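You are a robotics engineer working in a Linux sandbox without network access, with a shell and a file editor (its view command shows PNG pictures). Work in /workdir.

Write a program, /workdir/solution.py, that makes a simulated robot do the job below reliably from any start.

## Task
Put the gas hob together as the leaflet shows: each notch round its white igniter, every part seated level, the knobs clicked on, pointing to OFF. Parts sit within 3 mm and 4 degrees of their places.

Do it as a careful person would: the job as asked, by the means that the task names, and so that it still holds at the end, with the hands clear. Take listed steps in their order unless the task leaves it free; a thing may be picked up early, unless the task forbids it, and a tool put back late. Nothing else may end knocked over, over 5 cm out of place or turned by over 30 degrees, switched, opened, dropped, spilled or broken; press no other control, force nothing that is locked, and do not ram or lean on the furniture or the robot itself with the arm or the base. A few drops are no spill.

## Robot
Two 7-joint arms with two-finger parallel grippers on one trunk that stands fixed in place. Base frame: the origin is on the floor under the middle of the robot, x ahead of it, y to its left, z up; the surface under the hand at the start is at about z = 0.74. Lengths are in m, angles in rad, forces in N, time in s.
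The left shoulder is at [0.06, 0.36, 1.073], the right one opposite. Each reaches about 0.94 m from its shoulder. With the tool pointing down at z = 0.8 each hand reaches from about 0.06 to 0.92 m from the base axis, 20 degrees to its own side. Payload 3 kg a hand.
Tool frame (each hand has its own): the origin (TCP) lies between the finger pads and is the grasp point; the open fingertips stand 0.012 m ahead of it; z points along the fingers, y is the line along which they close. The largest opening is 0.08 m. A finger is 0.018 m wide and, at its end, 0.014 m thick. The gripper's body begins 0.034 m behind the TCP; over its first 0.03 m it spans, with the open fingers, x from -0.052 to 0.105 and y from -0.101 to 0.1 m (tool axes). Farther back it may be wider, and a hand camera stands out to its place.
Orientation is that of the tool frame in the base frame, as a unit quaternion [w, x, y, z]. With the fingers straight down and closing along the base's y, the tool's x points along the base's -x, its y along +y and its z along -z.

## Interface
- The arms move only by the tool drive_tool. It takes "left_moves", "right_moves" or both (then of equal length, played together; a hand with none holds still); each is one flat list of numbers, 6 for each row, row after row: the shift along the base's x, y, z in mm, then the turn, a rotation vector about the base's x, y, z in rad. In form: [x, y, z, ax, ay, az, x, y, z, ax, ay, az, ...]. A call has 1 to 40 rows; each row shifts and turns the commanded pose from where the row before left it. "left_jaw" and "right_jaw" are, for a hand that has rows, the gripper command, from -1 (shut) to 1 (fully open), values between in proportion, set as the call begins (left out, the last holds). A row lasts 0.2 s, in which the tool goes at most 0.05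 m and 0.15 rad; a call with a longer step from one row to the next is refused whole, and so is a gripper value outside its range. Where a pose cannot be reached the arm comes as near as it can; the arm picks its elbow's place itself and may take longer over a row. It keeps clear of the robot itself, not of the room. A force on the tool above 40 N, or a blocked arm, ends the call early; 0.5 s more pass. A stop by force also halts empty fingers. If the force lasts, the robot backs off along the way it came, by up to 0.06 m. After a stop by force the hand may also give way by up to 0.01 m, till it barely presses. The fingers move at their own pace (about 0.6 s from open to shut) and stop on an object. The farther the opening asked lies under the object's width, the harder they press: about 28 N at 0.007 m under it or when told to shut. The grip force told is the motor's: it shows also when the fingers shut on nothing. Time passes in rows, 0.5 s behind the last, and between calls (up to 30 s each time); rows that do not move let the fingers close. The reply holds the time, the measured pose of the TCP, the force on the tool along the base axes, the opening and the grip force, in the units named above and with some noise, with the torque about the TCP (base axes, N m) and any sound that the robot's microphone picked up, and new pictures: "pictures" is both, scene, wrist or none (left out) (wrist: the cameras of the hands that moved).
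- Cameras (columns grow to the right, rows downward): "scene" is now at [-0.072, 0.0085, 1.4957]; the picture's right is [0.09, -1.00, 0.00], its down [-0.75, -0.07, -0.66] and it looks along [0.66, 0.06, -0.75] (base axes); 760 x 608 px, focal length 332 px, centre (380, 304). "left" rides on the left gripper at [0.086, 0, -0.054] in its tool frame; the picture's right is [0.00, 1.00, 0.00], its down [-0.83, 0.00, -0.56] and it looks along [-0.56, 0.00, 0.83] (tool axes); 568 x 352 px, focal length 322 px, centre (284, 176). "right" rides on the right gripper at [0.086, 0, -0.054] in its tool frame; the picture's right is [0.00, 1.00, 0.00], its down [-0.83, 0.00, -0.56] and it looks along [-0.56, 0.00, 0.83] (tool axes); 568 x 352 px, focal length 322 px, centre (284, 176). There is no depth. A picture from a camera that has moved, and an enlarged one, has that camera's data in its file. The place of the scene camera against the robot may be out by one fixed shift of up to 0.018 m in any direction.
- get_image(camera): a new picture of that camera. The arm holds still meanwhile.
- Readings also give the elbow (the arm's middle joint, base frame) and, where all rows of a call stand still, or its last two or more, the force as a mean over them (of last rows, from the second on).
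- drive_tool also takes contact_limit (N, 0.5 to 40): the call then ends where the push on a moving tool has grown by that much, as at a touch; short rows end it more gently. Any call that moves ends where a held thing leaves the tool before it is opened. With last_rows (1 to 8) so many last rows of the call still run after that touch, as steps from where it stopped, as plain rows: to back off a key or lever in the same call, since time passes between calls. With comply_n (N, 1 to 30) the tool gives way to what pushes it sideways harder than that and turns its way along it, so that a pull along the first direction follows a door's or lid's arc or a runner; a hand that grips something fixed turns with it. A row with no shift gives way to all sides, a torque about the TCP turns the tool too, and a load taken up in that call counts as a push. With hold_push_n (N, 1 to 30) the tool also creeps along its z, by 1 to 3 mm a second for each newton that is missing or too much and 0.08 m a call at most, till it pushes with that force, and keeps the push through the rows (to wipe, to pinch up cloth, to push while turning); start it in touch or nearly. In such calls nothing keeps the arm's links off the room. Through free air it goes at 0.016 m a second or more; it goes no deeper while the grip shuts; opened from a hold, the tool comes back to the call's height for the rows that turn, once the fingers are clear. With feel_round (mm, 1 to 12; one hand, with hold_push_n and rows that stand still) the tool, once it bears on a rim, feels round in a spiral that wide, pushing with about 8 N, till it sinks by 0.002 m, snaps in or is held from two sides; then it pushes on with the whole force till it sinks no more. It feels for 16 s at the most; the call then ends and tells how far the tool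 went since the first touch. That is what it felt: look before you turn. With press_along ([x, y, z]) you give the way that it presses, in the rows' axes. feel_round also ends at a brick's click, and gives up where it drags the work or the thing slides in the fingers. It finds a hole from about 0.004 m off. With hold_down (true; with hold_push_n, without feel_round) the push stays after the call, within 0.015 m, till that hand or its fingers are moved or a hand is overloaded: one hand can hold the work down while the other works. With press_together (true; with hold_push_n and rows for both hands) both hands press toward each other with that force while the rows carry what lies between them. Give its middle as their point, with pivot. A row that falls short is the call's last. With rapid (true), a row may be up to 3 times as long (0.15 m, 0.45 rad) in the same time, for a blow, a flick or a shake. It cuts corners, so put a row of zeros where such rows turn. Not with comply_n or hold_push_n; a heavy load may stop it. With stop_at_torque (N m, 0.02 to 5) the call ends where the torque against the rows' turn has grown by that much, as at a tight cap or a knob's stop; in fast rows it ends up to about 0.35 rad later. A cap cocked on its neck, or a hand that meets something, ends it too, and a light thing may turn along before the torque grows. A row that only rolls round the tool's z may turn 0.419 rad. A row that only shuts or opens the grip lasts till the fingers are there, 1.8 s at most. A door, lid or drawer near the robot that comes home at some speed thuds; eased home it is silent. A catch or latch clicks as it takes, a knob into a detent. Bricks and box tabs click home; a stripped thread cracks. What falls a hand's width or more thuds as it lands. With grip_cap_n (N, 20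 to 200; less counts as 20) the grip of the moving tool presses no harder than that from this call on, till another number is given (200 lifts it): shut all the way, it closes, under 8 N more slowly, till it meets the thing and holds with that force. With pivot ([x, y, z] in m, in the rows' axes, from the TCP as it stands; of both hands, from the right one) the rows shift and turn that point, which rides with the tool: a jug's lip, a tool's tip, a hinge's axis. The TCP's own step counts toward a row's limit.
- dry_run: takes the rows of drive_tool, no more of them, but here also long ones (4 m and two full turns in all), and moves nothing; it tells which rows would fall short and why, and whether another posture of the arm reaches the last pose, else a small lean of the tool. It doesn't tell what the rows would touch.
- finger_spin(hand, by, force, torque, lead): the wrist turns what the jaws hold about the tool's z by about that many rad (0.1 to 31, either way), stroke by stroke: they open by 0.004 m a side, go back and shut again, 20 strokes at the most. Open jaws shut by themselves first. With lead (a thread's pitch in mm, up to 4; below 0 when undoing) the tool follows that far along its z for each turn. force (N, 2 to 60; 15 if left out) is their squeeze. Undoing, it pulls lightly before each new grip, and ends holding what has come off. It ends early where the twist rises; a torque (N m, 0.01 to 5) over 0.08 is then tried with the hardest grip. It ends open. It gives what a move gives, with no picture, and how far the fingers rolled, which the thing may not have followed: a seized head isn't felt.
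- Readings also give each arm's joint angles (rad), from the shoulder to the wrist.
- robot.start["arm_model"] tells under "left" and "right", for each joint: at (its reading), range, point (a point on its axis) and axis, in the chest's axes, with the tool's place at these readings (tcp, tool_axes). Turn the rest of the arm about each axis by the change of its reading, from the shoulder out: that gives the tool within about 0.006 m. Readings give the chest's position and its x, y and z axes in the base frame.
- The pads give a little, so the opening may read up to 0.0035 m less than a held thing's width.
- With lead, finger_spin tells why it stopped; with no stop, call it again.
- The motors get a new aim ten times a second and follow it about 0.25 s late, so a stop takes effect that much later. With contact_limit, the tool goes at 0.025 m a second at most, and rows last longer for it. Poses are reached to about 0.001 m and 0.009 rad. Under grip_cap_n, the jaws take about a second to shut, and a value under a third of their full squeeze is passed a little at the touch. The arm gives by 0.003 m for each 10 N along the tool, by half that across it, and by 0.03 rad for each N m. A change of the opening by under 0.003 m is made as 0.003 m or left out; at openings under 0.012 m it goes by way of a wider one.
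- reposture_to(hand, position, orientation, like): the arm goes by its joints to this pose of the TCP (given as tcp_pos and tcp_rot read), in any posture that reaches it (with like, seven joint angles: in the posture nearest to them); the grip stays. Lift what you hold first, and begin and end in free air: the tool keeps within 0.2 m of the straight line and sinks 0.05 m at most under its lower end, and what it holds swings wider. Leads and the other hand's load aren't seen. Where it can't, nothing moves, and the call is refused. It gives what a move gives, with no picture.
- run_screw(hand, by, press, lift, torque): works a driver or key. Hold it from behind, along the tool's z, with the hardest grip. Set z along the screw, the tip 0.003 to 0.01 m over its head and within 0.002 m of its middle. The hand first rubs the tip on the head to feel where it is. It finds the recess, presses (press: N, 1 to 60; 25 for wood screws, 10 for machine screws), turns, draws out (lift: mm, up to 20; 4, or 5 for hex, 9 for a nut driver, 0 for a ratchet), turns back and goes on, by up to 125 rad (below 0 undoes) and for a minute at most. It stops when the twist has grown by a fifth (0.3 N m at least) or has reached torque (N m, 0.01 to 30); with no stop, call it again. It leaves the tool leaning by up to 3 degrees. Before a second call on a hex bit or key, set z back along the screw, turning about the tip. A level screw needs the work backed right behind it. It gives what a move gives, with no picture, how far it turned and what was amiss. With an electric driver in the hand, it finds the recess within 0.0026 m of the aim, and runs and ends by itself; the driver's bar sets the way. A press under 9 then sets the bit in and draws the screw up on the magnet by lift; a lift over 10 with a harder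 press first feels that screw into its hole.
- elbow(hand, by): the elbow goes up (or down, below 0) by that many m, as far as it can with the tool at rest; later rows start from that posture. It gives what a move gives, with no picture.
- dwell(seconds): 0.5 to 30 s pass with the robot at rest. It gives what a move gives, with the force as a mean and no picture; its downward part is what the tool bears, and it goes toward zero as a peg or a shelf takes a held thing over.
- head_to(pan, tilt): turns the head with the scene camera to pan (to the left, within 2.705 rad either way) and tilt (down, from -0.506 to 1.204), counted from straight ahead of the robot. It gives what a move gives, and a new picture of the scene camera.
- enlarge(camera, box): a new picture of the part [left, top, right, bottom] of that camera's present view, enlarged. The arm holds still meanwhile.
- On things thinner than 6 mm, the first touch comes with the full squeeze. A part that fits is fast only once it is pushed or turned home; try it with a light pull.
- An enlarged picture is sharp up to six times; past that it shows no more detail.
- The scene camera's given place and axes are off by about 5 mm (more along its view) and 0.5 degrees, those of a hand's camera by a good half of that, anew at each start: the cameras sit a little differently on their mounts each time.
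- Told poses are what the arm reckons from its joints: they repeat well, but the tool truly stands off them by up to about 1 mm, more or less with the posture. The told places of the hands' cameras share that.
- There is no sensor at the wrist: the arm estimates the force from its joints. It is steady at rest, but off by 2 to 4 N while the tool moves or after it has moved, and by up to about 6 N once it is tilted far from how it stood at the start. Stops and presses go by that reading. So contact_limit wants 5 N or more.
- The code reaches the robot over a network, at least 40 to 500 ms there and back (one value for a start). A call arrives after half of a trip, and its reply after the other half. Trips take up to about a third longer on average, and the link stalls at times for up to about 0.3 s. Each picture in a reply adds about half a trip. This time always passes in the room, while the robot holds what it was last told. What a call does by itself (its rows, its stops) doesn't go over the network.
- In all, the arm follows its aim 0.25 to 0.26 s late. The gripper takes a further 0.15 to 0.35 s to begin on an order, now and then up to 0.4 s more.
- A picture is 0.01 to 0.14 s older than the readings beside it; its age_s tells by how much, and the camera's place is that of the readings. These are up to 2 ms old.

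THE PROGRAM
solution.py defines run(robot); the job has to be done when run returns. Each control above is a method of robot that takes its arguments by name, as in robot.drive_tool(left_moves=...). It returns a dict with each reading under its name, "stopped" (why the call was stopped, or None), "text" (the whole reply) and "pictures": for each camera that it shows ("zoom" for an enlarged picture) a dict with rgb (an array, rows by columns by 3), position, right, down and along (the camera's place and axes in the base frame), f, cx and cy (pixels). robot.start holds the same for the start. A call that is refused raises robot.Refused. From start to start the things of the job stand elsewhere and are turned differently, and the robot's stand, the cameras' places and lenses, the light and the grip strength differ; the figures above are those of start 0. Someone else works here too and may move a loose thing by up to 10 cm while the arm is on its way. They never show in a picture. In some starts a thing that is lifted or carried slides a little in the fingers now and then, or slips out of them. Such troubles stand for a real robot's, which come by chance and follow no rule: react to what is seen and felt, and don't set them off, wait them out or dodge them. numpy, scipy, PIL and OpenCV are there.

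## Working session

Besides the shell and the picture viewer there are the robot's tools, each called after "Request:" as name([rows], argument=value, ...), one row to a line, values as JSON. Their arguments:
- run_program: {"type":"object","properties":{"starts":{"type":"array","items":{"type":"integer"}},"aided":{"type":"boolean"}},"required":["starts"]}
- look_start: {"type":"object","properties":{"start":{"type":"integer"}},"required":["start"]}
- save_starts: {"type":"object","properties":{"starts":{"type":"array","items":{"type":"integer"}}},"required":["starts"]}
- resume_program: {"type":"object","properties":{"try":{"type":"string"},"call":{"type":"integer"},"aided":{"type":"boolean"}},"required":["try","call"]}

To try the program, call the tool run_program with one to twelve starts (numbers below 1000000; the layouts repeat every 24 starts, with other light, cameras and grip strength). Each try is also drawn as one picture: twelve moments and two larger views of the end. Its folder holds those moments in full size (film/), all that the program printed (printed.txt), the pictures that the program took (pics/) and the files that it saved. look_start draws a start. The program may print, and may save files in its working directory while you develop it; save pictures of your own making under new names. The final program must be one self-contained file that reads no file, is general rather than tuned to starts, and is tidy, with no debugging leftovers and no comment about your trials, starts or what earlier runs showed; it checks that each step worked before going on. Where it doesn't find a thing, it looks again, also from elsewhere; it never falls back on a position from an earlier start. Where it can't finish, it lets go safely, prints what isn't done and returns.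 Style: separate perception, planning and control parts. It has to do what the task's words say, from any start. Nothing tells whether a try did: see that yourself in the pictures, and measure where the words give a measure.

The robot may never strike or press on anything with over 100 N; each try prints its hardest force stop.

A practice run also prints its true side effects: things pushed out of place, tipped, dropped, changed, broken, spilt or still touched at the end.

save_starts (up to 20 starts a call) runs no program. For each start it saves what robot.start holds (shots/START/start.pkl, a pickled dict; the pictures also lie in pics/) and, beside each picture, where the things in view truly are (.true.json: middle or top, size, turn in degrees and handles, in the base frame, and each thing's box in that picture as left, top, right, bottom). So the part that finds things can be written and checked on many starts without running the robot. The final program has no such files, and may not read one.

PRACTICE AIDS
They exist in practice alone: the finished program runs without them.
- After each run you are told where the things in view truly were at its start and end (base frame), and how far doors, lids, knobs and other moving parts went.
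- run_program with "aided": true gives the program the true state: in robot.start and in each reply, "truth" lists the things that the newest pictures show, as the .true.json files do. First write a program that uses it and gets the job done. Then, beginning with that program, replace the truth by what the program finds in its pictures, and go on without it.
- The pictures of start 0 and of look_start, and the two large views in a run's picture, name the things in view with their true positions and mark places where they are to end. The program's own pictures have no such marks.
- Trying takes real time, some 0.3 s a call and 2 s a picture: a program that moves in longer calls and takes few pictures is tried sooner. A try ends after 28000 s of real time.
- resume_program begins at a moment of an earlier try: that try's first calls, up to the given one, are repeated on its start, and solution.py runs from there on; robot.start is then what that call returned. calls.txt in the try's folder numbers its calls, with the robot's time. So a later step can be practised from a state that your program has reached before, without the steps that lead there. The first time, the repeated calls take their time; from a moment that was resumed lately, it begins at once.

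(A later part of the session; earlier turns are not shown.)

```bash
cd /workdir; cat src/5_job.py
```

```text
# ---------------------------------------------------------------------------
# The job
# ---------------------------------------------------------------------------

PARKED = {"left": shift(0.45, 0.6, 1.15) @ DOWN, "right": shift(0.45, -0.55, 1.15) @ DOWN}
BARE_PLATE = {"left": shift(-0.06, 0.11), "right": shift(-0.025, -0.115)}


class Stuck(Exception):
    """The job can't go on."""


@dataclass
class Hold:
    """A part in a hand; in_hand is its pose in the tool frame."""
    arm: Arm
    part: Part
    grip: Grip
    in_hand: np.ndarray

    @property
    def pose(self):
        return self.arm.pose @ self.in_hand

    @property
    def firm(self):
        return abs(self.arm.opening - self.grip.width + 0.7) < 3

    @property
    def empty(self):
        return abs(self.arm.opening - self.grip.squeeze) < 2

    @property
    def points(self):
        """Points on the hand and under the part, in the tool frame."""
        return np.r_[HAND_POINTS, apply(self.in_hand, footprint(self.part.kind.shape))]


class Job:
    MOST_TRIES = 14
    PLAY = 0.6 * MM     # how far a part may be set off its base's axis, towards its true place

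    def __init__(self, robot):
        self.link = Link(robot)
        self.head = Head(self.link)
        self.arms = {side: Arm(self.link, side) for side in PARKED}
        self.world = self.planner = self.hold = None
        self.prepared = self.inspected = False
        self.searches = Counter()

    # Moving about

    def travel(self, arm, goal, opening=None):
        """Moves an empty hand over everything to the goal, once the other is out of the way."""
        self.park(*[other for other in self.arms.values() if other is not arm])
        arm.raise_elbow()
        for _ in range(2):
            if arm.twist > 70 * DEG:
                self.park(arm)
            arm.go(*route(arm.reach, Relief(self.world), arm.pose, goal, HAND_POINTS, 35 * MM),
                   stride=48 * MM, opening=opening)
            arm.raise_elbow()
            if arm.twist <= 70 * DEG:
                break

    def park(self, *arms):
        for arm in arms or self.arms.values():
            goal = PARKED[arm.side]
            if distance(arm.pose, goal) > 0.02:
                arm.rise_to(0.95, 48 * MM)
                arm.drive(arm.rows(arm.pose, goal, 48 * MM))
            if arm.pose[2, 3] < 0.93:
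                raise Setback(f"the {arm.side} hand can't get clear")
            if arm.twist > 30 * DEG or distance(arm.pose, goal) > 0.02:
                arm.untwist(goal)

    def look_round(self, target, range_, count):
        """Views of a target from a hand's camera, from different sides."""
        views = []
        for side, pose in self.planner.viewpoints(target, range_, count):
            with suppress(Setback):
                self.travel(self.arms[side], pose, Arm.WIDEST)
                views.append(self.arms[side].look())
        return views

    # Getting to know the scene

    def prepare(self):
        """Finds the hob, sets the three cameras right by it, and finds the parts."""
        self.park()
        for pan, tilt in ((0, 0), (0.15, 0.1), (-0.15, 0.1), (0, -0.15)):
            self.head.turn_by(pan, tilt)
            views = self.head.survey(*WORKTOP, TABLE_GUESS)
            seen = find_hob(views)
            if seen is not None:
                break
        else:
            raise Stuck("the hob doesn't show")
        hob = levelled(seen)
        self.head.correct(views, seen, hob)
        world = self.world = World(hob, find_leaflet([self.head.overview()], hob))
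        self.planner = Planner(world, {side: arm.reach for side, arm in self.arms.items()})
        left, right = [self.calibrate(arm) for arm in self.arms.values()]
        world.hob = nudged(left, difference(right, left) / 2)
        world.leaflet = world.hob @ inverse(hob) @ world.leaflet
        self.head.correct(views, hob, world.hob)
        find_parts(world, KINDS, views, *WORKTOP)
        self.prepared = True

    def calibrate(self, arm):
        """Finds where the hand's camera sits; returns the hob's pose as this arm reckons it."""
        spot, views = BARE_PLATE[arm.side], []
        site, arm.mount = self.world.hob @ spot, np.eye(4)
        for yaw in (-65 * DEG, 0, 65 * DEG):
            self.travel(arm, raised(site, 0.1) @ turn(z=yaw + arm.reach.mid_roll / 2) @ DOWN, 0)
            views.append(arm.look())
        site = fit(HOB, self.world.hob, views, freedom_of(12, 12, 0.2, 1)).pose @ spot
        touch = raised(levelled(site), FINGERTIP) @ turn(z=yaw_of(arm.pose @ DOWN)) @ DOWN
        for clear in (20 * MM, 4 * MM):
            arm.go(raised(touch, clear))
            if not arm.approach(raised(touch, -15 * MM), slow=30 * MM):
                raise Setback("the hob's plate isn't where it shows")
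            touch = arm.pose
        arm.go(raised(touch, 0.05))
        solution = solve_mount(views, site @ inverse(spot), spot, touch[2, 3] - FINGERTIP)
        if solution is None:
            raise Setback(f"the {arm.side} hand's camera doesn't show the hob")
        arm.mount, hob = solution
        return hob

    def trace(self):
        """Looks for a lost part round where it was last, and at what it may have struck."""
        radius, world, lost = 0.13, self.world, self.world.lost[-1]
        centre, margin = lost.pose[:2, 3], radius + lost.kind.shape.radius
        self.park()
        views = self.head.survey(centre - margin, centre + margin, world.hob[2, 3])
        close = self.look_round(shift(*centre, world.hob[2, 3]), 0.2 + lost.kind.shape.radius, 2)
        pose = find_fallen(world, lost, views + close, radius)
        world.lost.remove(lost)
        if pose is not None:
            world.parts.append(Part(lost.kind, pose, strayed=True))
        self.review(lost.pose, lost.kind.shape.radius + 0.06, close)

    def search(self, kind):
        """Looks all over the table for what is missing, by turns with the head first or not."""
        world = self.world
        self.searches[kind] += 1
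        if self.searches[kind] % 2:
            self.park()
            find_parts(world, KINDS, self.head.survey(*WORKTOP, world.table), *WORKTOP)
        for spot in lattice([-0.12, 0.14], [-0.56, -0.28, 0, 0.28, 0.56]):
            site = world.hob @ shift(*spot)
            views = self.look_round(site, 0.28, 1) if world.missing(kind) else []
            if views:
                find_parts(world, KINDS, views, site[:2, 3] - 0.3, site[:2, 3] + 0.3)

    # Taking a part

    def sight(self, arm, part):
        """Measures a part from above its grasp; tells whether it lies as the plan had it."""
        found = measure(part.kind, part.pose, [arm.look()], self.world.solids(part, near=part.pose),
                        freedom_of(4, 0.8, 0.4, 2), ASKEW)
        if found.quality < 0.35:
            self.world.lose(part)
            raise Setback(f"the {part.kind.name} isn't where it was")
        if not found.turn_seen:
            found.pose = found.pose @ turn(z=120 * DEG)
        change = abs(difference(found.pose, part.pose))
        part.pose = levelled(found.pose) if tilt_of(found.pose) < 2 * DEG else found.pose
        return change[:3].max() < 8 * MM and change[3:].max() < 8 * DEG

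    def take(self, arm, move):
        part, grip, grasp = move.part, move.grip, move.grasp
        above = part.pose @ shift(z=part.kind.shape.height + (8 - grip.tips) * MM) @ move.tool
        arm.go(above)
        arm.settle(above)
        if arm.approach(grasp) and arm.pose[2, 3] > grasp[2, 3] + 1.5 * MM:
            raise Setback(f"the fingers met something on their way to the {part.kind.name}")
        arm.set_fingers(grip.squeeze)
        centred = arm.pose
        centred[:3, 3] += centred[:3, 1] * (centred[:3, 1] @ (grasp - centred)[:3, 3])
        hold = Hold(arm, part, grip, inverse(centred) @ part.pose)
        if not hold.firm:
            arm.set_fingers(grip.free)
            raise Setback(f"the grip on the {part.kind.name} is wrong")
        self.hold, part.place = hold, None

    def let_go(self):
        hold, self.hold = self.hold, None
        hold.part.pose, hold.part.strayed = hold.pose, False
        hold.arm.set_fingers(hold.grip.free)
        height = hold.part.kind.shape.height + (10 - hold.grip.tips) * MM
        hold.arm.go(raised(hold.arm.pose, height), stride=10 * MM)

    # Setting it down

    def check_hold(self, view):
        """Measures how the part lies in the hand; a knob's pointer shows too obliquely there."""
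        hold, kind = self.hold, self.hold.part.kind
        found = measure(kind, hold.pose, [view], [], LEVEL, ASKEW)
        turned = difference(found.pose, hold.pose)[5]
        if not hold.firm or found.quality < 0.3 or abs(turned) > 25 * DEG:
            raise Setback(f"the {kind.name} doesn't lie in the hand as it did")
        hold.in_hand = inverse(hold.arm.pose) @ found.pose @ turn(z=-turned * (kind is KNOB))

    def target(self, move, view):
        """The move's goal, corrected by where the view shows what the part is to sit on."""
        if move.place is None:
            return move.goal
        world, base = self.world, move.place.base and self.world.part_at(move.place.base)
        screens = [(move.part.kind.shape, self.hold.pose),
                   *world.solids(move.part, base, near=move.goal)[1:]]
        goal = hob_offset(world, [view], screens) @ move.goal
        if base is not None:
            nominal = world.hob @ base.place.pose
            found = fit(base.kind.shape, nominal, [view],
                        freedom_of(1.5, 0.5, 0.2, 0.5 * base.kind.square), screens)
            if found.quality < 0.2:
                world.lose(base)
                raise Setback(f"the {base.kind.name} isn't there to carry it")
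            on_base = found.pose @ inverse(nominal) @ move.goal
            goal = shift(*capped(difference(goal, on_base)[:2], self.PLAY)) @ on_base
        return levelled(goal)

    def put(self, move):
        """Carries the held part to the move's goal and lowers it there."""
        hold, arm = self.hold, self.hold.arm
        kind, relief = hold.part.kind, Relief(self.world, hold.part)
        clear = max(0.0, -relief.clearance(move.goal, footprint(kind.shape), 0)) + 5 * MM
        hover = raised(move.goal, max(clear + 8 * MM, 30 * MM)) @ move.tool
        lifted = raised(arm.pose, 10 * MM)
        arm.go(lifted, *route(arm.reach, relief, lifted, hover, hold.points, 12 * MM),
               stride=30 * MM)
        clicks = kind is KNOB and move.place is not None
        for _ in range(3):
            view = arm.look()
            self.check_hold(view)
            seat = self.target(move, view) @ inverse(hold.in_hand)
            arm.go(raised(seat, clear), stride=15 * MM)
            arm.settle(raised(seat, clear))
            self.link.sounds = ""
            arm.approach(raised(seat, -5 * MM), slow=13 * MM)
            if not hold.firm:
                raise Setback(f"the {kind.name} left the hand")
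            short = arm.pose[2, 3] - seat[2, 3]
            if clicks and short < 3.5 * MM and self.click():
                return
            if not clicks and short < 1.5 * MM:
                arm.ease(capped(difference(seat, arm.pose)[:2], 1 * MM))
                return
            arm.go(raised(seat, hover[2, 3] - seat[2, 3]), stride=15 * MM)
        raise Setback(f"the {kind.name} catches on its way down")

    def click(self):
        """Presses the held knob ever harder until it is heard to click on; tells if it was."""
        for force in (16, 22, 28, 34):
            if "snap" not in self.link.sounds:
                self.hold.arm.press(force)
        return "snap" in self.link.sounds

    # Checking the work

    def confirm(self, arm, move):
        """Checks that a part just set down sits in its place, and centres it there if need be."""
        world, part, hover = self.world, move.part, hover_over(move.goal @ move.tool)
        arm.go(hover)
        views = [arm.look()]
        seat = Seating(world, part, move.place, views)
        if seat.seen and seat.lean < 0.75 and 0.5 < seat.offset < 1.5 and not part.kind.period:
            part.pose = levelled(seat.pose)
            self.take(arm, move)
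            arm.ease(seat.miss[:2])
            self.let_go()
            arm.go(hover)
            views = [arm.look()]
            seat = Seating(world, part, move.place, views)
        if not seat.within(0.75):
            seat = Seating(world, part, move.place, views + self.look_round(move.goal, 0.17, 2))
        if not seat.within(0.8):
            world.loosen(part, seat)
            raise Setback(f"the {part.kind.name} doesn't sit right")
        self.review(move.goal, 0.02, views)
        part.pose, part.place = move.goal, move.place

    def review(self, site, radius, views):
        """Checks that the uppermost parts placed round a site haven't been shifted since."""
        world = self.world
        for part in [part for part in world.parts
                     if part.place and world.on_top(part) and distance(part.pose, site) < radius]:
            if not (views and Seating(world, part, part.place, views).within(0.9)):
                close = self.look_round(part.pose, 0.12 + part.kind.shape.radius, 2)
                seat = close and Seating(world, part, part.place, close)
                if seat and (seat.gone or seat.seen and not seat.within(0.9)):
                    print(f"The {part.place.name} has been shifted; it goes on again.")
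                    world.loosen(part, seat)

    def inspect(self):
        """Looks over the three burners and the knobs."""
        for x, y, *_ in (*SEATS.values(), SPINDLES[1]):
            site = self.world.hob @ shift(x * MM, y * MM, 20 * MM)
            self.review(site, 0.08, self.look_round(site, 0.2, 1))
        self.inspected = True

    # Getting over setbacks

    def recover(self):
        """Empties the hand, gives up what it held for lost, and draws the hands up."""
        hold = self.hold
        if hold:
            hold.arm.drive(np.zeros(18))
            hold.part.pose = hold.pose
            if not hold.empty:
                self.set_down()
            self.hold = None
            self.world.lose(hold.part)
        for arm in self.arms.values():
            arm.rise_to(0.9, 15 * MM)

    def set_down(self):
        """Puts the held part on a free spot or, failing that, on whatever is under it."""
        hold, arm = self.hold, self.hold.arm
        tool, relief = inverse(hold.in_hand), Relief(self.world, hold.part)
        for spot in self.planner.resting_spots(arm.side, hold.part, hold.grip, tool):
            with suppress(Setback):
                if not hold.empty:
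                    arm.go(*route(arm.reach, relief, arm.pose, raised(spot, 20 * MM) @ tool,
                                  hold.points, 20 * MM), stride=30 * MM)
                break
        drop = hold.pose[2, 3] - self.world.table + 10 * MM
        if not hold.empty:
            arm.approach(raised(arm.pose, -drop), slow=drop)
        with suppress(Setback):
            self.let_go()

    # The leaflet's steps

    def open_places(self):
        return [place for place in PLACES if not (self.world and self.world.part_at(place))]

    def fill(self, place):
        """Makes the next move towards filling a place."""
        world = self.world
        if world.missing(place.kind):
            self.search(place.kind)
        move = self.planner.next_move(place)
        if move is None:
            for part in world.loose(place.kind):
                world.lose(part)
            raise Setback(f"no {place.kind.name} can be brought there")
        poses = [move.grasp, move.goal @ move.tool]
        try:
            self.execute(move)
        except Setback:
            self.planner.failed += poses
            raise

    def execute(self, move):
        arm = self.arms[move.side]
        self.travel(arm, hover_over(move.grasp), move.grip.free)
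        if self.sight(arm, move.part):
            self.take(arm, move)
            self.put(move)
            self.let_go()
            if move.place:
                self.confirm(arm, move)

    def next_step(self):
        """The name and the action of what is to be done next; None if nothing is left."""
        if not self.prepared:
            return "the first look round", self.prepare
        if self.world.lost:
            return f"the search for the {self.world.lost[-1].kind.name}", self.trace
        for place in self.open_places():
            return f"the {place.name}", partial(self.fill, place)
        return None if self.inspected else ("the last check", self.inspect)

    def assemble(self):
        tries = Counter()
        for name, action in iter(self.next_step, None):
            tries[name] += 1
            if tries[name] > self.MOST_TRIES:
                raise Stuck(f"there is no getting on with {name}")
            try:
                action()
            except Setback as setback:
                print(f"Setback with {name}: {setback}.")
                self.recover()


def run(robot):
    job = Job(robot)
    try:
        job.assemble()
    except (Stuck, Setback) as trouble:
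        print(f"Stopped: {trouble}.")
    with suppress(Setback):
        job.park()
    undone = [place.name for place in job.open_places()]
    print(f"Not in place: {', '.join(undone)}." if undone else "The hob is put together.")
```

```bash
cd /workdir; cat src/0_head.py src/1_kit.py
```

```text
"""Puts a three-burner gas hob together in the order of its leaflet.

The file has five parts: the shapes of the kit and of the hand, perception,
planning, control, and the job that ties them together. Lengths are in metres
unless a name or a comment says millimetres; poses are 4 x 4 matrices.
"""
from collections import Counter
from contextlib import suppress
from dataclasses import dataclass
from functools import lru_cache, partial

import cv2
import numpy as np
from scipy import ndimage
from scipy.optimize import least_squares
from scipy.spatial.transform import Rotation
from scipy.stats import qmc

MM = 0.001
DEG = np.pi / 180
FULL, QUARTER = 360 * DEG, 90 * DEG
UP = np.array([0.0, 0.0, 1.0])


def shift(x=0.0, y=0.0, z=0.0):
    pose = np.eye(4)
    pose[:3, 3] = x, y, z
    return pose


def turn(x=0.0, y=0.0, z=0.0):
    pose = np.eye(4)
    pose[:3, :3] = Rotation.from_rotvec([x, y, z]).as_matrix()
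    return pose


def inverse(pose):
    return np.linalg.inv(pose)


def apply(poses, points):
    """Points moved by a pose, or by each of many poses."""
    if poses.ndim == 2:
        return np.asarray(points) @ poses[:3, :3].T + poses[:3, 3]
    return points @ poses[..., :3, :3].swapaxes(-1, -2) + poses[..., None, :3, 3]


def raised(pose, height):
    return shift(z=height) @ pose


def nudged(pose, step):
    """The pose shifted by step[:3] and turned about its origin by step[3:], in base axes."""
    result = turn(*step[3:]) @ pose
    result[:3, 3] = pose[:3, 3] + step[:3]
    return result


def difference(goal, pose):
    """The step that nudges pose onto goal."""
    rotation = Rotation.from_matrix(goal[:3, :3] @ pose[:3, :3].T)
    return np.r_[goal[:3, 3] - pose[:3, 3], rotation.as_rotvec()]


def yaw_of(pose):
    return np.arctan2(pose[1, 0] - pose[0, 1], pose[0, 0] + pose[1, 1])


def tilt_of(pose):
    return np.arccos(np.clip(pose[2, 2], -1, 1))


def levelled(pose):
    return shift(*pose[:3, 3]) @ turn(z=yaw_of(pose))


def distance(a, b):
    """How far apart poses are, seen from above."""
    return np.linalg.norm(a[..., :2, 3] - b[..., :2, 3], axis=-1)


def unit(vectors):
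    return vectors / (np.linalg.norm(vectors, axis=-1, keepdims=True) + 1e-12)


def capped(vector, most):
    """The vector, shortened to that length if it is longer."""
    return vector * most / max(most, np.linalg.norm(vector))


def dot(a, b):
    return (a * b).sum(-1, keepdims=True)


def wrapped(angle, period=FULL):
    return (angle + period / 2) % period - period / 2


def lattice(*ticks):
    return np.stack(np.meshgrid(*ticks), -1).reshape(-1, len(ticks))


def spread_out(poses, rating, gap, count):
    """The poses with the lowest ratings that are at least a gap apart."""
    rating, chosen = np.array(rating, float), []
    while len(chosen) < count and np.isfinite(rating).any():
        chosen.append(poses[rating.argmin()])
        rating[distance(poses, chosen[-1]) < gap] = np.inf
    return chosen


# ---------------------------------------------------------------------------
# Shapes of the kit and of the hand
# ---------------------------------------------------------------------------

class Shape:
    """Solids (boxes and turned bodies) and the edges that show on them; built in mm."""

    def __init__(self):
        self.points = np.zeros((0, 3))
        self.tangents = np.zeros((0, 3))
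        self.rounded = np.zeros(0, bool)
        self.boxes = []
        self.lathes = []

    def add_edges(self, points, tangents, rounded=False):
        """A rounded edge shows only where it is the outline of the shape."""
        self.points = np.r_[self.points, points * MM]
        self.tangents = np.r_[self.tangents, tangents]
        self.rounded = np.r_[self.rounded, np.broadcast_to(rounded, len(points))]
        return self

    def circles(self, *circles, at=(0, 0), gap=0, rounded=False):
        """Circles (radius, height), each broken by a gap of that width on its -x side."""
        for radius, height in circles:
            count = int(np.clip(4 * radius, 20, 120))
            angle = (np.arange(count) + 0.5) * 2 * np.pi / count
            cos, sin = np.cos(angle), np.sin(angle)
            keep = (cos > 0) | (abs(radius * sin) >= gap / 2)
            points = np.c_[at[0] + radius * cos, at[1] + radius * sin, np.full(count, height)]
            self.add_edges(points[keep], np.c_[-sin, cos, 0 * cos][keep], rounded)
        return self

    def line(self, start, end, spacing=2.5):
        start, span = np.array(start, float), np.subtract(end, start)
        length = np.linalg.norm(span)
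        count = max(2, round(length / spacing))
        share = (np.arange(count)[:, None] + 0.5) / count
        return self.add_edges(start + share * span, np.tile(span / length, (count, 1)))

    def box(self, low, high):
        self.boxes.append((np.array(low) * MM, np.array(high) * MM, np.eye(4)))
        return self

    def lathe(self, top, bottom=None, at=(0, 0)):
        """A turned body between two outlines of (radius, height), listed from the axis out."""
        top = np.array(top, float) * MM
        bottom = top[[0, -1]] * [1, 0] if bottom is None else np.array(bottom, float) * MM
        self.lathes.append((np.array(at) * MM, top.T, bottom.T))
        return self

    def repeated(self, yaws):
        """The edges and boxes of this shape, once at each of the turns."""
        shape, turns = Shape(), [turn(z=yaw) for yaw in yaws]
        shape.add_edges(np.concatenate([apply(t, self.points / MM) for t in turns]),
                        np.concatenate([apply(t, self.tangents) for t in turns]))
        shape.boxes = [(low, high, t @ frame) for t in turns for low, high, frame in self.boxes]
        return shape

    def marked(self, mark):
        """This shape with the edges of another added."""
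        shape = Shape().add_edges(self.points / MM, self.tangents, self.rounded)
        shape.boxes, shape.lathes = self.boxes, self.lathes
        return shape.add_edges(mark.points / MM, mark.tangents)

    @property
    def radius(self):
        return np.hypot(*self.points[:, :2].T).max()

    @property
    def height(self):
        return self.points[:, 2].max()

    def span(self, points):
        """The lowest and highest z of the solids over points of the xy plane; infinite if none."""
        lows, highs = [], []
        for low, high, frame in self.boxes:
            local = points @ frame[:2, :2]
            inside = ((local >= low[:2]) & (local <= high[:2])).all(-1)
            lows.append(np.where(inside, low[2], np.inf))
            highs.append(np.where(inside, high[2], -np.inf))
        for at, top, bottom in self.lathes:
            r = np.linalg.norm(points - at, axis=-1)
            lows.append(np.interp(r, *bottom, left=np.inf, right=np.inf))
            highs.append(np.interp(r, *top, left=-np.inf, right=-np.inf))
        return np.min(lows, axis=0), np.max(highs, axis=0)

    def shown(self, eye):
        """Which points of the edges show to an eye."""
        shown, rounded = ~self.hides(self.points, eye), self.points[self.rounded]
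        shown[self.rounded] &= ~self.hides(rounded, 2 * rounded - eye)
        return shown

    def hides(self, points, eye):
        """Which of the points lie behind a solid as seen from the eye."""
        rays = eye - points
        length = np.linalg.norm(rays, axis=1)
        rays /= length[:, None]
        rays[abs(rays) < 1e-9] = 1e-9
        hidden = np.zeros(len(points), bool)
        for low, high, frame in self.boxes:
            origin, way = points @ frame[:3, :3], rays @ frame[:3, :3] + 1e-12
            a, b = (low + 0.3 * MM - origin) / way, (high - 0.3 * MM - origin) / way
            enter, leave = np.minimum(a, b).max(1), np.maximum(a, b).min(1)
            hidden |= (leave > np.maximum(enter, 0.5 * MM)) & (enter < length)
        for at, top, bottom in self.lathes:
            a = (bottom[1].min() - points[:, 2]) / rays[:, 2]
            b = (top[1].max() - points[:, 2]) / rays[:, 2]
            enter = np.maximum(np.minimum(a, b), 0.7 * MM)
            leave = np.minimum(np.maximum(a, b), length)
            entry = points[:, :2] + enter[:, None] * rays[:, :2] - at
            near = (leave > enter) & (np.hypot(*entry.T) < top[0, -1] + leave - enter)
            march = enter[near, None] + (leave - enter)[near, None] * np.linspace(0, 1, 20) ** 1.5
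            probe = points[near, None] + march[..., None] * rays[near, None]
            r, z = np.hypot(probe[..., 0] - at[0], probe[..., 1] - at[1]), probe[..., 2]
            hidden[near] |= ((z < np.interp(r, *top, left=-1, right=-1) - 0.1 * MM)
                             & (z > np.interp(r, *bottom))).any(1)
        return hidden


TABLE_GUESS = 0.74
WORKTOP = (0.25, -0.8), (1.15, 1.0)
NOTCH = 9.6
PLATE = (208, 218.5, 40)
SEATS = {"wok": (85, 100, 62, 96), "large": (105, -115, 38, 81), "small": (-95, -115, 31, 81)}
SPINDLES = [(-150, 170), (-150, 100), (-150, 30)]
BURNER_DOTS = [(-31.6, 5.4), (-29.5, -3.5), (-35.2, -3.5)]
IGNITER_TURN = 11.3 * DEG


def wok_base_shape():
    return (Shape().circles((62, 10.4), (60, 12), gap=NOTCH + 2)
            .circles((39, 18.3), (37.5, 20), (35.5, 20), (15, 24), (10, 24), (15, 12))
            .lathe([(0, 12), (60, 12), (62, 10.4)])
            .lathe([(35.5, 20), (37.5, 20), (39, 18.3)], [(35.5, 12), (39, 12)])
            .lathe([(9, 23), (10, 24), (15, 24)], [(9, 12), (15, 12)]))


def crown_shape(r):
    return (Shape().circles((r, 8.4), (r - 2, 10), gap=NOTCH + 2)
            .circles((r - 8, 20), (r - 12, 20), (7, 13))
            .lathe([(0, 13), (r - 13, 13), (r - 13, 19), (r - 12, 20), (r - 8, 20),
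                    (r - 8, 10), (r - 2, 10), (r, 8.4)]))


def notch_shape(radius, height):
    """The sides of the rim notch that takes the igniter; it opens towards -x."""
    shape, half = Shape(), NOTCH / 2
    mouth = -np.sqrt(radius ** 2 - half ** 2)
    for y in (-half, half):
        shape.line((7.3 - radius, y, height), (mouth + 2, y, height), 0.4)
        shape.line((mouth + 2, y, height), (mouth, y, height - 1.6), 0.7)
        shape.line((mouth, y, 0.5), (mouth, y, height - 2), 1.2)
    return shape


def flame_ring_shape():
    return (Shape().circles((54, 16), (54, 0), (41, 16))
            .lathe([(40, 15), (41, 16), (54, 16)]))


def inner_crown_shape():
    return (Shape().circles((19, 19), (19, 8), (13, 19))
            .lathe([(0, 13), (12, 13), (12, 18), (13, 19), (19, 19)], [(0, 8), (19, 8)]))


def ring_cap_shape():
    return (Shape().circles((56, 9), (56, 5), (54, 11), (37, 11), (35, 9))
            .lathe([(35, 9), (37, 11), (54, 11), (56, 9)], [(35, 0), (40, 0), (40, 5), (56, 5)]))


def cap_shape(r):
    return (Shape().circles((r, 9.5), (r, 6.2)).circles((r - 1.8, 11.3), rounded=True)
            .lathe([(0, 12), (r / 2, 11.8), (r - 1.8, 11.3), (r, 9.5)], [(0, 6.2), (r, 6.2)]))


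def bezel_shape():
    return (Shape().circles((23, 0), (23, 7), (22.2, 8), (9.25, 8))
            .lathe([(9.25, 8), (22.2, 8), (23, 7)]))


def knob_shape():
    return (Shape().circles((19, 0), (17.4, 20.5), (16, 22.5))
            .lathe([(0, 22.5), (16, 22.5), (17.4, 20.5), (19, 0)]))


def pointer_shape():
    """The white line on a knob; it points towards +x."""
    shape = Shape()
    for y in (-1.4, 1.4):
        shape.line((2, y, 22.8), (16.5, y, 22.8), 0.7)
    return shape


def support_shape(half, tip):
    """A square frame on four feet, with an arm that reaches in from each side."""
    shape, outer, inner = Shape(), half + 3.8, half - 3.8
    for x in (outer, inner):
        for z in (9.5, 17):
            shape.line((x, -x, z), (x, x, z), 4)
    for y in (-3.35, 3.35):
        shape.line((tip, y, 55), (half + 3, y, 55))
        shape.line((tip, y, 48), (inner, y, 48))
        shape.line((half + 3, y, 17), (half + 3, y, 55))
        shape.line((inner, y, 17), (inner, y, 48))
    shape.line((tip, -3.35, 55), (tip, 3.35, 55), 1.5)
    shape.box((inner, -outer, 9.5), (outer, outer, 17))
    shape.box((tip, -3.35, 48), (half + 3, 3.35, 55))
    shape.box((inner, -3.35, 16), (half + 3, 3.35, 49))
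    shape.box((half - 5, half - 5, 0), (half + 5, half + 5, 10))
    return shape.repeated(QUARTER * np.arange(4))


def coffee_ring_shape():
    """The slots on its underside lie along x and y."""
    return Shape().circles((40.6, 12), (36, 12)).lathe([(36, 12), (40.6, 12), (41, 11.4)])


def spoke_shape():
    """The spokes of the coffee ring, halfway between its slots."""
    shape = Shape()
    for y in (-1.8, 1.8):
        shape.line(*apply(turn(z=45 * DEG), [(11.2, y, 12), (36, y, 12)]), 1.5)
    return shape.repeated(QUARTER * np.arange(4))


def hob_shape():
    """The hob, with its origin in the middle of the plate's top and the knobs towards -x."""
    shape, (x, y, depth) = Shape(), PLATE
    shape.box((-x, -y, -depth), (x, y, 0))
    for x, y, r, half in SEATS.values():
        shape.circles((r - 4.75, 0), (r - 9, 8.1), (r - 10.4, 9.6), (r - 14, 9.6),
                      (r - 17.9, 2.9), at=(x, y))
        shape.lathe([(0, 2.9), (r - 17.9, 2.9), (r - 14, 9.6), (r - 10.4, 9.6), (r - 9, 8.1),
                     (r - 4.75, 0)], at=(x, y))
        shape.lathe([(0, 18.3), (2.5, 18.3)], at=(x - (r - 3.5) * np.cos(IGNITER_TURN),
                                                  y - (r - 3.5) * np.sin(IGNITER_TURN)))
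        for at in [(x + dx, y + dy) for dx in (-half, half) for dy in (-half, half)]:
            shape.circles((6.4, 3), (8.4, 2), (8.4, 0), at=at)
            shape.lathe([(6.4, 3), (7.5, 3), (8.4, 2)], at=at)
    for (x, y), (dx, dy) in zip(SPINDLES, BURNER_DOTS):
        shape.circles((8.3, 0), (8.3, 5.4), (7.1, 7.3), (2.8, 20.6), at=(x, y))
        shape.circles((3, 0), at=(x + 31, y)).circles((2, 0), at=(x + dx, y + dy))
        shape.lathe([(0, 21.6), (2.8, 20.6), (3, 7.3), (7.1, 7.3), (8.3, 5.4)], at=(x, y))
    return shape


def plate_rim_shape():
    """The rounded rim of the plate: it shows from afar, but too vaguely for fine measures."""
    shape, (x, y, _) = Shape(), PLATE
    for sign in (-1, 1):
        shape.line((sign * x, -y, 0), (sign * x, y, 0), 6)
        shape.line((-x, sign * y, 0), (x, sign * y, 0), 6)
    return shape


def leaflet_shape():
    """The leaflet on its folded stand, with its origin in the middle of its lower edge."""
    shape, corners = Shape(), [(0, 211, 0), (0, -211, 0), (148, -211, 263), (148, 211, 263)]
    for k in range(4):
        shape.line(corners[k - 1], corners[k], 8)
    for x in range(0, 148, 15):
        shape.box((x + 1, -211, 0), (300 - x, 211, (x + 15) * 263 / 148))
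    return shape


def hand_shape(opening):
    """The fingers and the gripper's body in the tool frame, as they block the view."""
    shape, half = Shape().box((-22, -102, -100), (22, 102, -34)), opening / MM / 2
    for side in (-1, 1):
        for width, thickness, back, front in ((9.7, 15, -8, 12.7), (11, 20, -18, -6),
                                              (12, 27, -35, -16)):
            near, far = sorted((side * (half - 0.5), side * (half + thickness)))
            shape.box((-width, near, back), (width, far, front))
    return shape


HOB, LEAFLET = hob_shape(), leaflet_shape()


@dataclass(frozen=True, eq=False)
class Grip:
    """A way to hold a kind of part; lengths in mm."""
    width: float            # the opening that holds it
    free: float             # the opening that clears it; less than width where the fingers spread
    tips: float             # the height of the fingertips over its foot
    offset: float = 0       # from its axis to the TCP, along the closing line
    step: float = 15 * DEG  # between the ways round the axis that it can be taken
    lean: float = 45 * DEG  # the most that the tool may lean about the closing line

    @property
    def squeeze(self):
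        """The opening to ask for."""
        return 0 if self.free > self.width else self.width + 8


@dataclass(frozen=True, eq=False)
class Kind:
    name: str
    shape: Shape
    tone: str               # black, grey, brass or mirror
    face: tuple             # radius and height (mm) where that tone shows
    grips: list             # the surest first
    period: float = 0       # the turn after which it looks the same; 0 for any
    mark: Shape = None      # what shows the turn of a round part

    @property
    def square(self):
        return bool(self.period) and self.mark is None


WOK_BASE = Kind("wok burner base", wok_base_shape(), "grey", (48, 12),
                [Grip(30, 36, 14, lean=15 * DEG)], FULL, notch_shape(62, 12))
LARGE_CROWN = Kind("large burner crown", crown_shape(38), "grey", (28, 20),
                   [Grip(60, 72, 12)], FULL, notch_shape(38, 10))
SMALL_CROWN = Kind("small burner crown", crown_shape(31), "grey", (21, 20),
                   [Grip(46, 58, 12)], FULL, notch_shape(31, 10))
FLAME_RING = Kind("brass flame ring", flame_ring_shape(), "brass", (47.5, 16),
                  [Grip(14.5, 26, 2, offset=47), Grip(14.5, 24, 9, offset=47, lean=8 * DEG)])
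INNER_CROWN = Kind("brass inner crown", inner_crown_shape(), "brass", (16, 19),
                   [Grip(38, 47, 8.5)])
RING_CAP = Kind("black ring cap", ring_cap_shape(), "black", (45.5, 11),
                [Grip(21.5, 34, 1.5, offset=45, lean=30 * DEG),
                 Grip(21.5, 25, 2, offset=45, lean=15 * DEG)])
WOK_CAP = Kind("wok burner cap", cap_shape(20.8), "black", (14, 11),
               [Grip(42, 52, 1.5), Grip(42, 50, 4.5, lean=8 * DEG)])
LARGE_CAP = Kind("large burner cap", cap_shape(33.8), "black", (26, 10.5), [Grip(68, 80, 1.5)])
SMALL_CAP = Kind("small burner cap", cap_shape(26.8), "black", (20, 10.5), [Grip(54, 66, 1.5)])
BEZEL = Kind("knob bezel", bezel_shape(), "mirror", (16, 8), [Grip(45.5, 56, 1.5)])
KNOB = Kind("control knob", knob_shape(), "black", (10, 22.5),
            [Grip(36.5, 48, 7)], FULL, pointer_shape())
LARGE_SUPPORT = Kind("large pan support", support_shape(96, 29.7), "black", (60, 55),
                     [Grip(34.5, 22, 46, step=QUARTER, lean=30 * DEG)], QUARTER)
SMALL_SUPPORT = Kind("small pan support", support_shape(81, 20), "black", (50, 55),
                     [Grip(14.5, 4, 44, step=QUARTER, lean=30 * DEG)], QUARTER)
COFFEE_RING = Kind("coffee pot ring", coffee_ring_shape(), "mirror", (38.3, 12),
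                   [Grip(6, 16, 1.5, offset=38.3, step=QUARTER, lean=30 * DEG),
                    Grip(6, 16, 6.5, offset=38.3, step=QUARTER, lean=8 * DEG)],
                   QUARTER, spoke_shape())


@dataclass(frozen=True, eq=False)
class Place:
    """Where a part belongs: its pose on the hob, and the place of the part that locates it."""
    name: str
    kind: Kind
    pose: np.ndarray
    base: "Place" = None


def leaflet_steps():
    """The places, in the order in which the leaflet fills them."""
    def on_hob(name, kind, at, height, yaw=0.0):
        return Place(name, kind, shift(at[0] * MM, at[1] * MM, height * MM) @ turn(z=yaw))

    def on(base, kind, height):
        return Place(kind.name, kind, base.pose @ shift(z=height * MM), base)

    wok, large, small = [on_hob(kind.name, kind, SEATS[seat], 2, IGNITER_TURN) for seat, kind
                         in zip(SEATS, (WOK_BASE, LARGE_CROWN, SMALL_CROWN))]
    ring, inner = on(wok, FLAME_RING, 12), on(wok, INNER_CROWN, 16)
    caps = [on(ring, RING_CAP, 11), on(inner, WOK_CAP, 13),
            on(large, LARGE_CAP, 14), on(small, SMALL_CAP, 14)]
    sides = list(zip(("left", "middle", "right"), SPINDLES))
    bezels = [on_hob(f"{side} bezel", BEZEL, at, 0) for side, at in sides]
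    knobs = [on_hob(f"{side} knob", KNOB, at, 8) for side, at in sides]
    supports = [on_hob(f"pan support of the {seat} burner", kind, SEATS[seat], 0) for seat, kind
                in zip(SEATS, (LARGE_SUPPORT, SMALL_SUPPORT, SMALL_SUPPORT))]
    return [wok, large, small, ring, inner, *caps, *bezels, *knobs, *supports,
            on(supports[-1], COFFEE_RING, 49)]


PLACES = leaflet_steps()
KINDS = list(dict.fromkeys(place.kind for place in PLACES))
```

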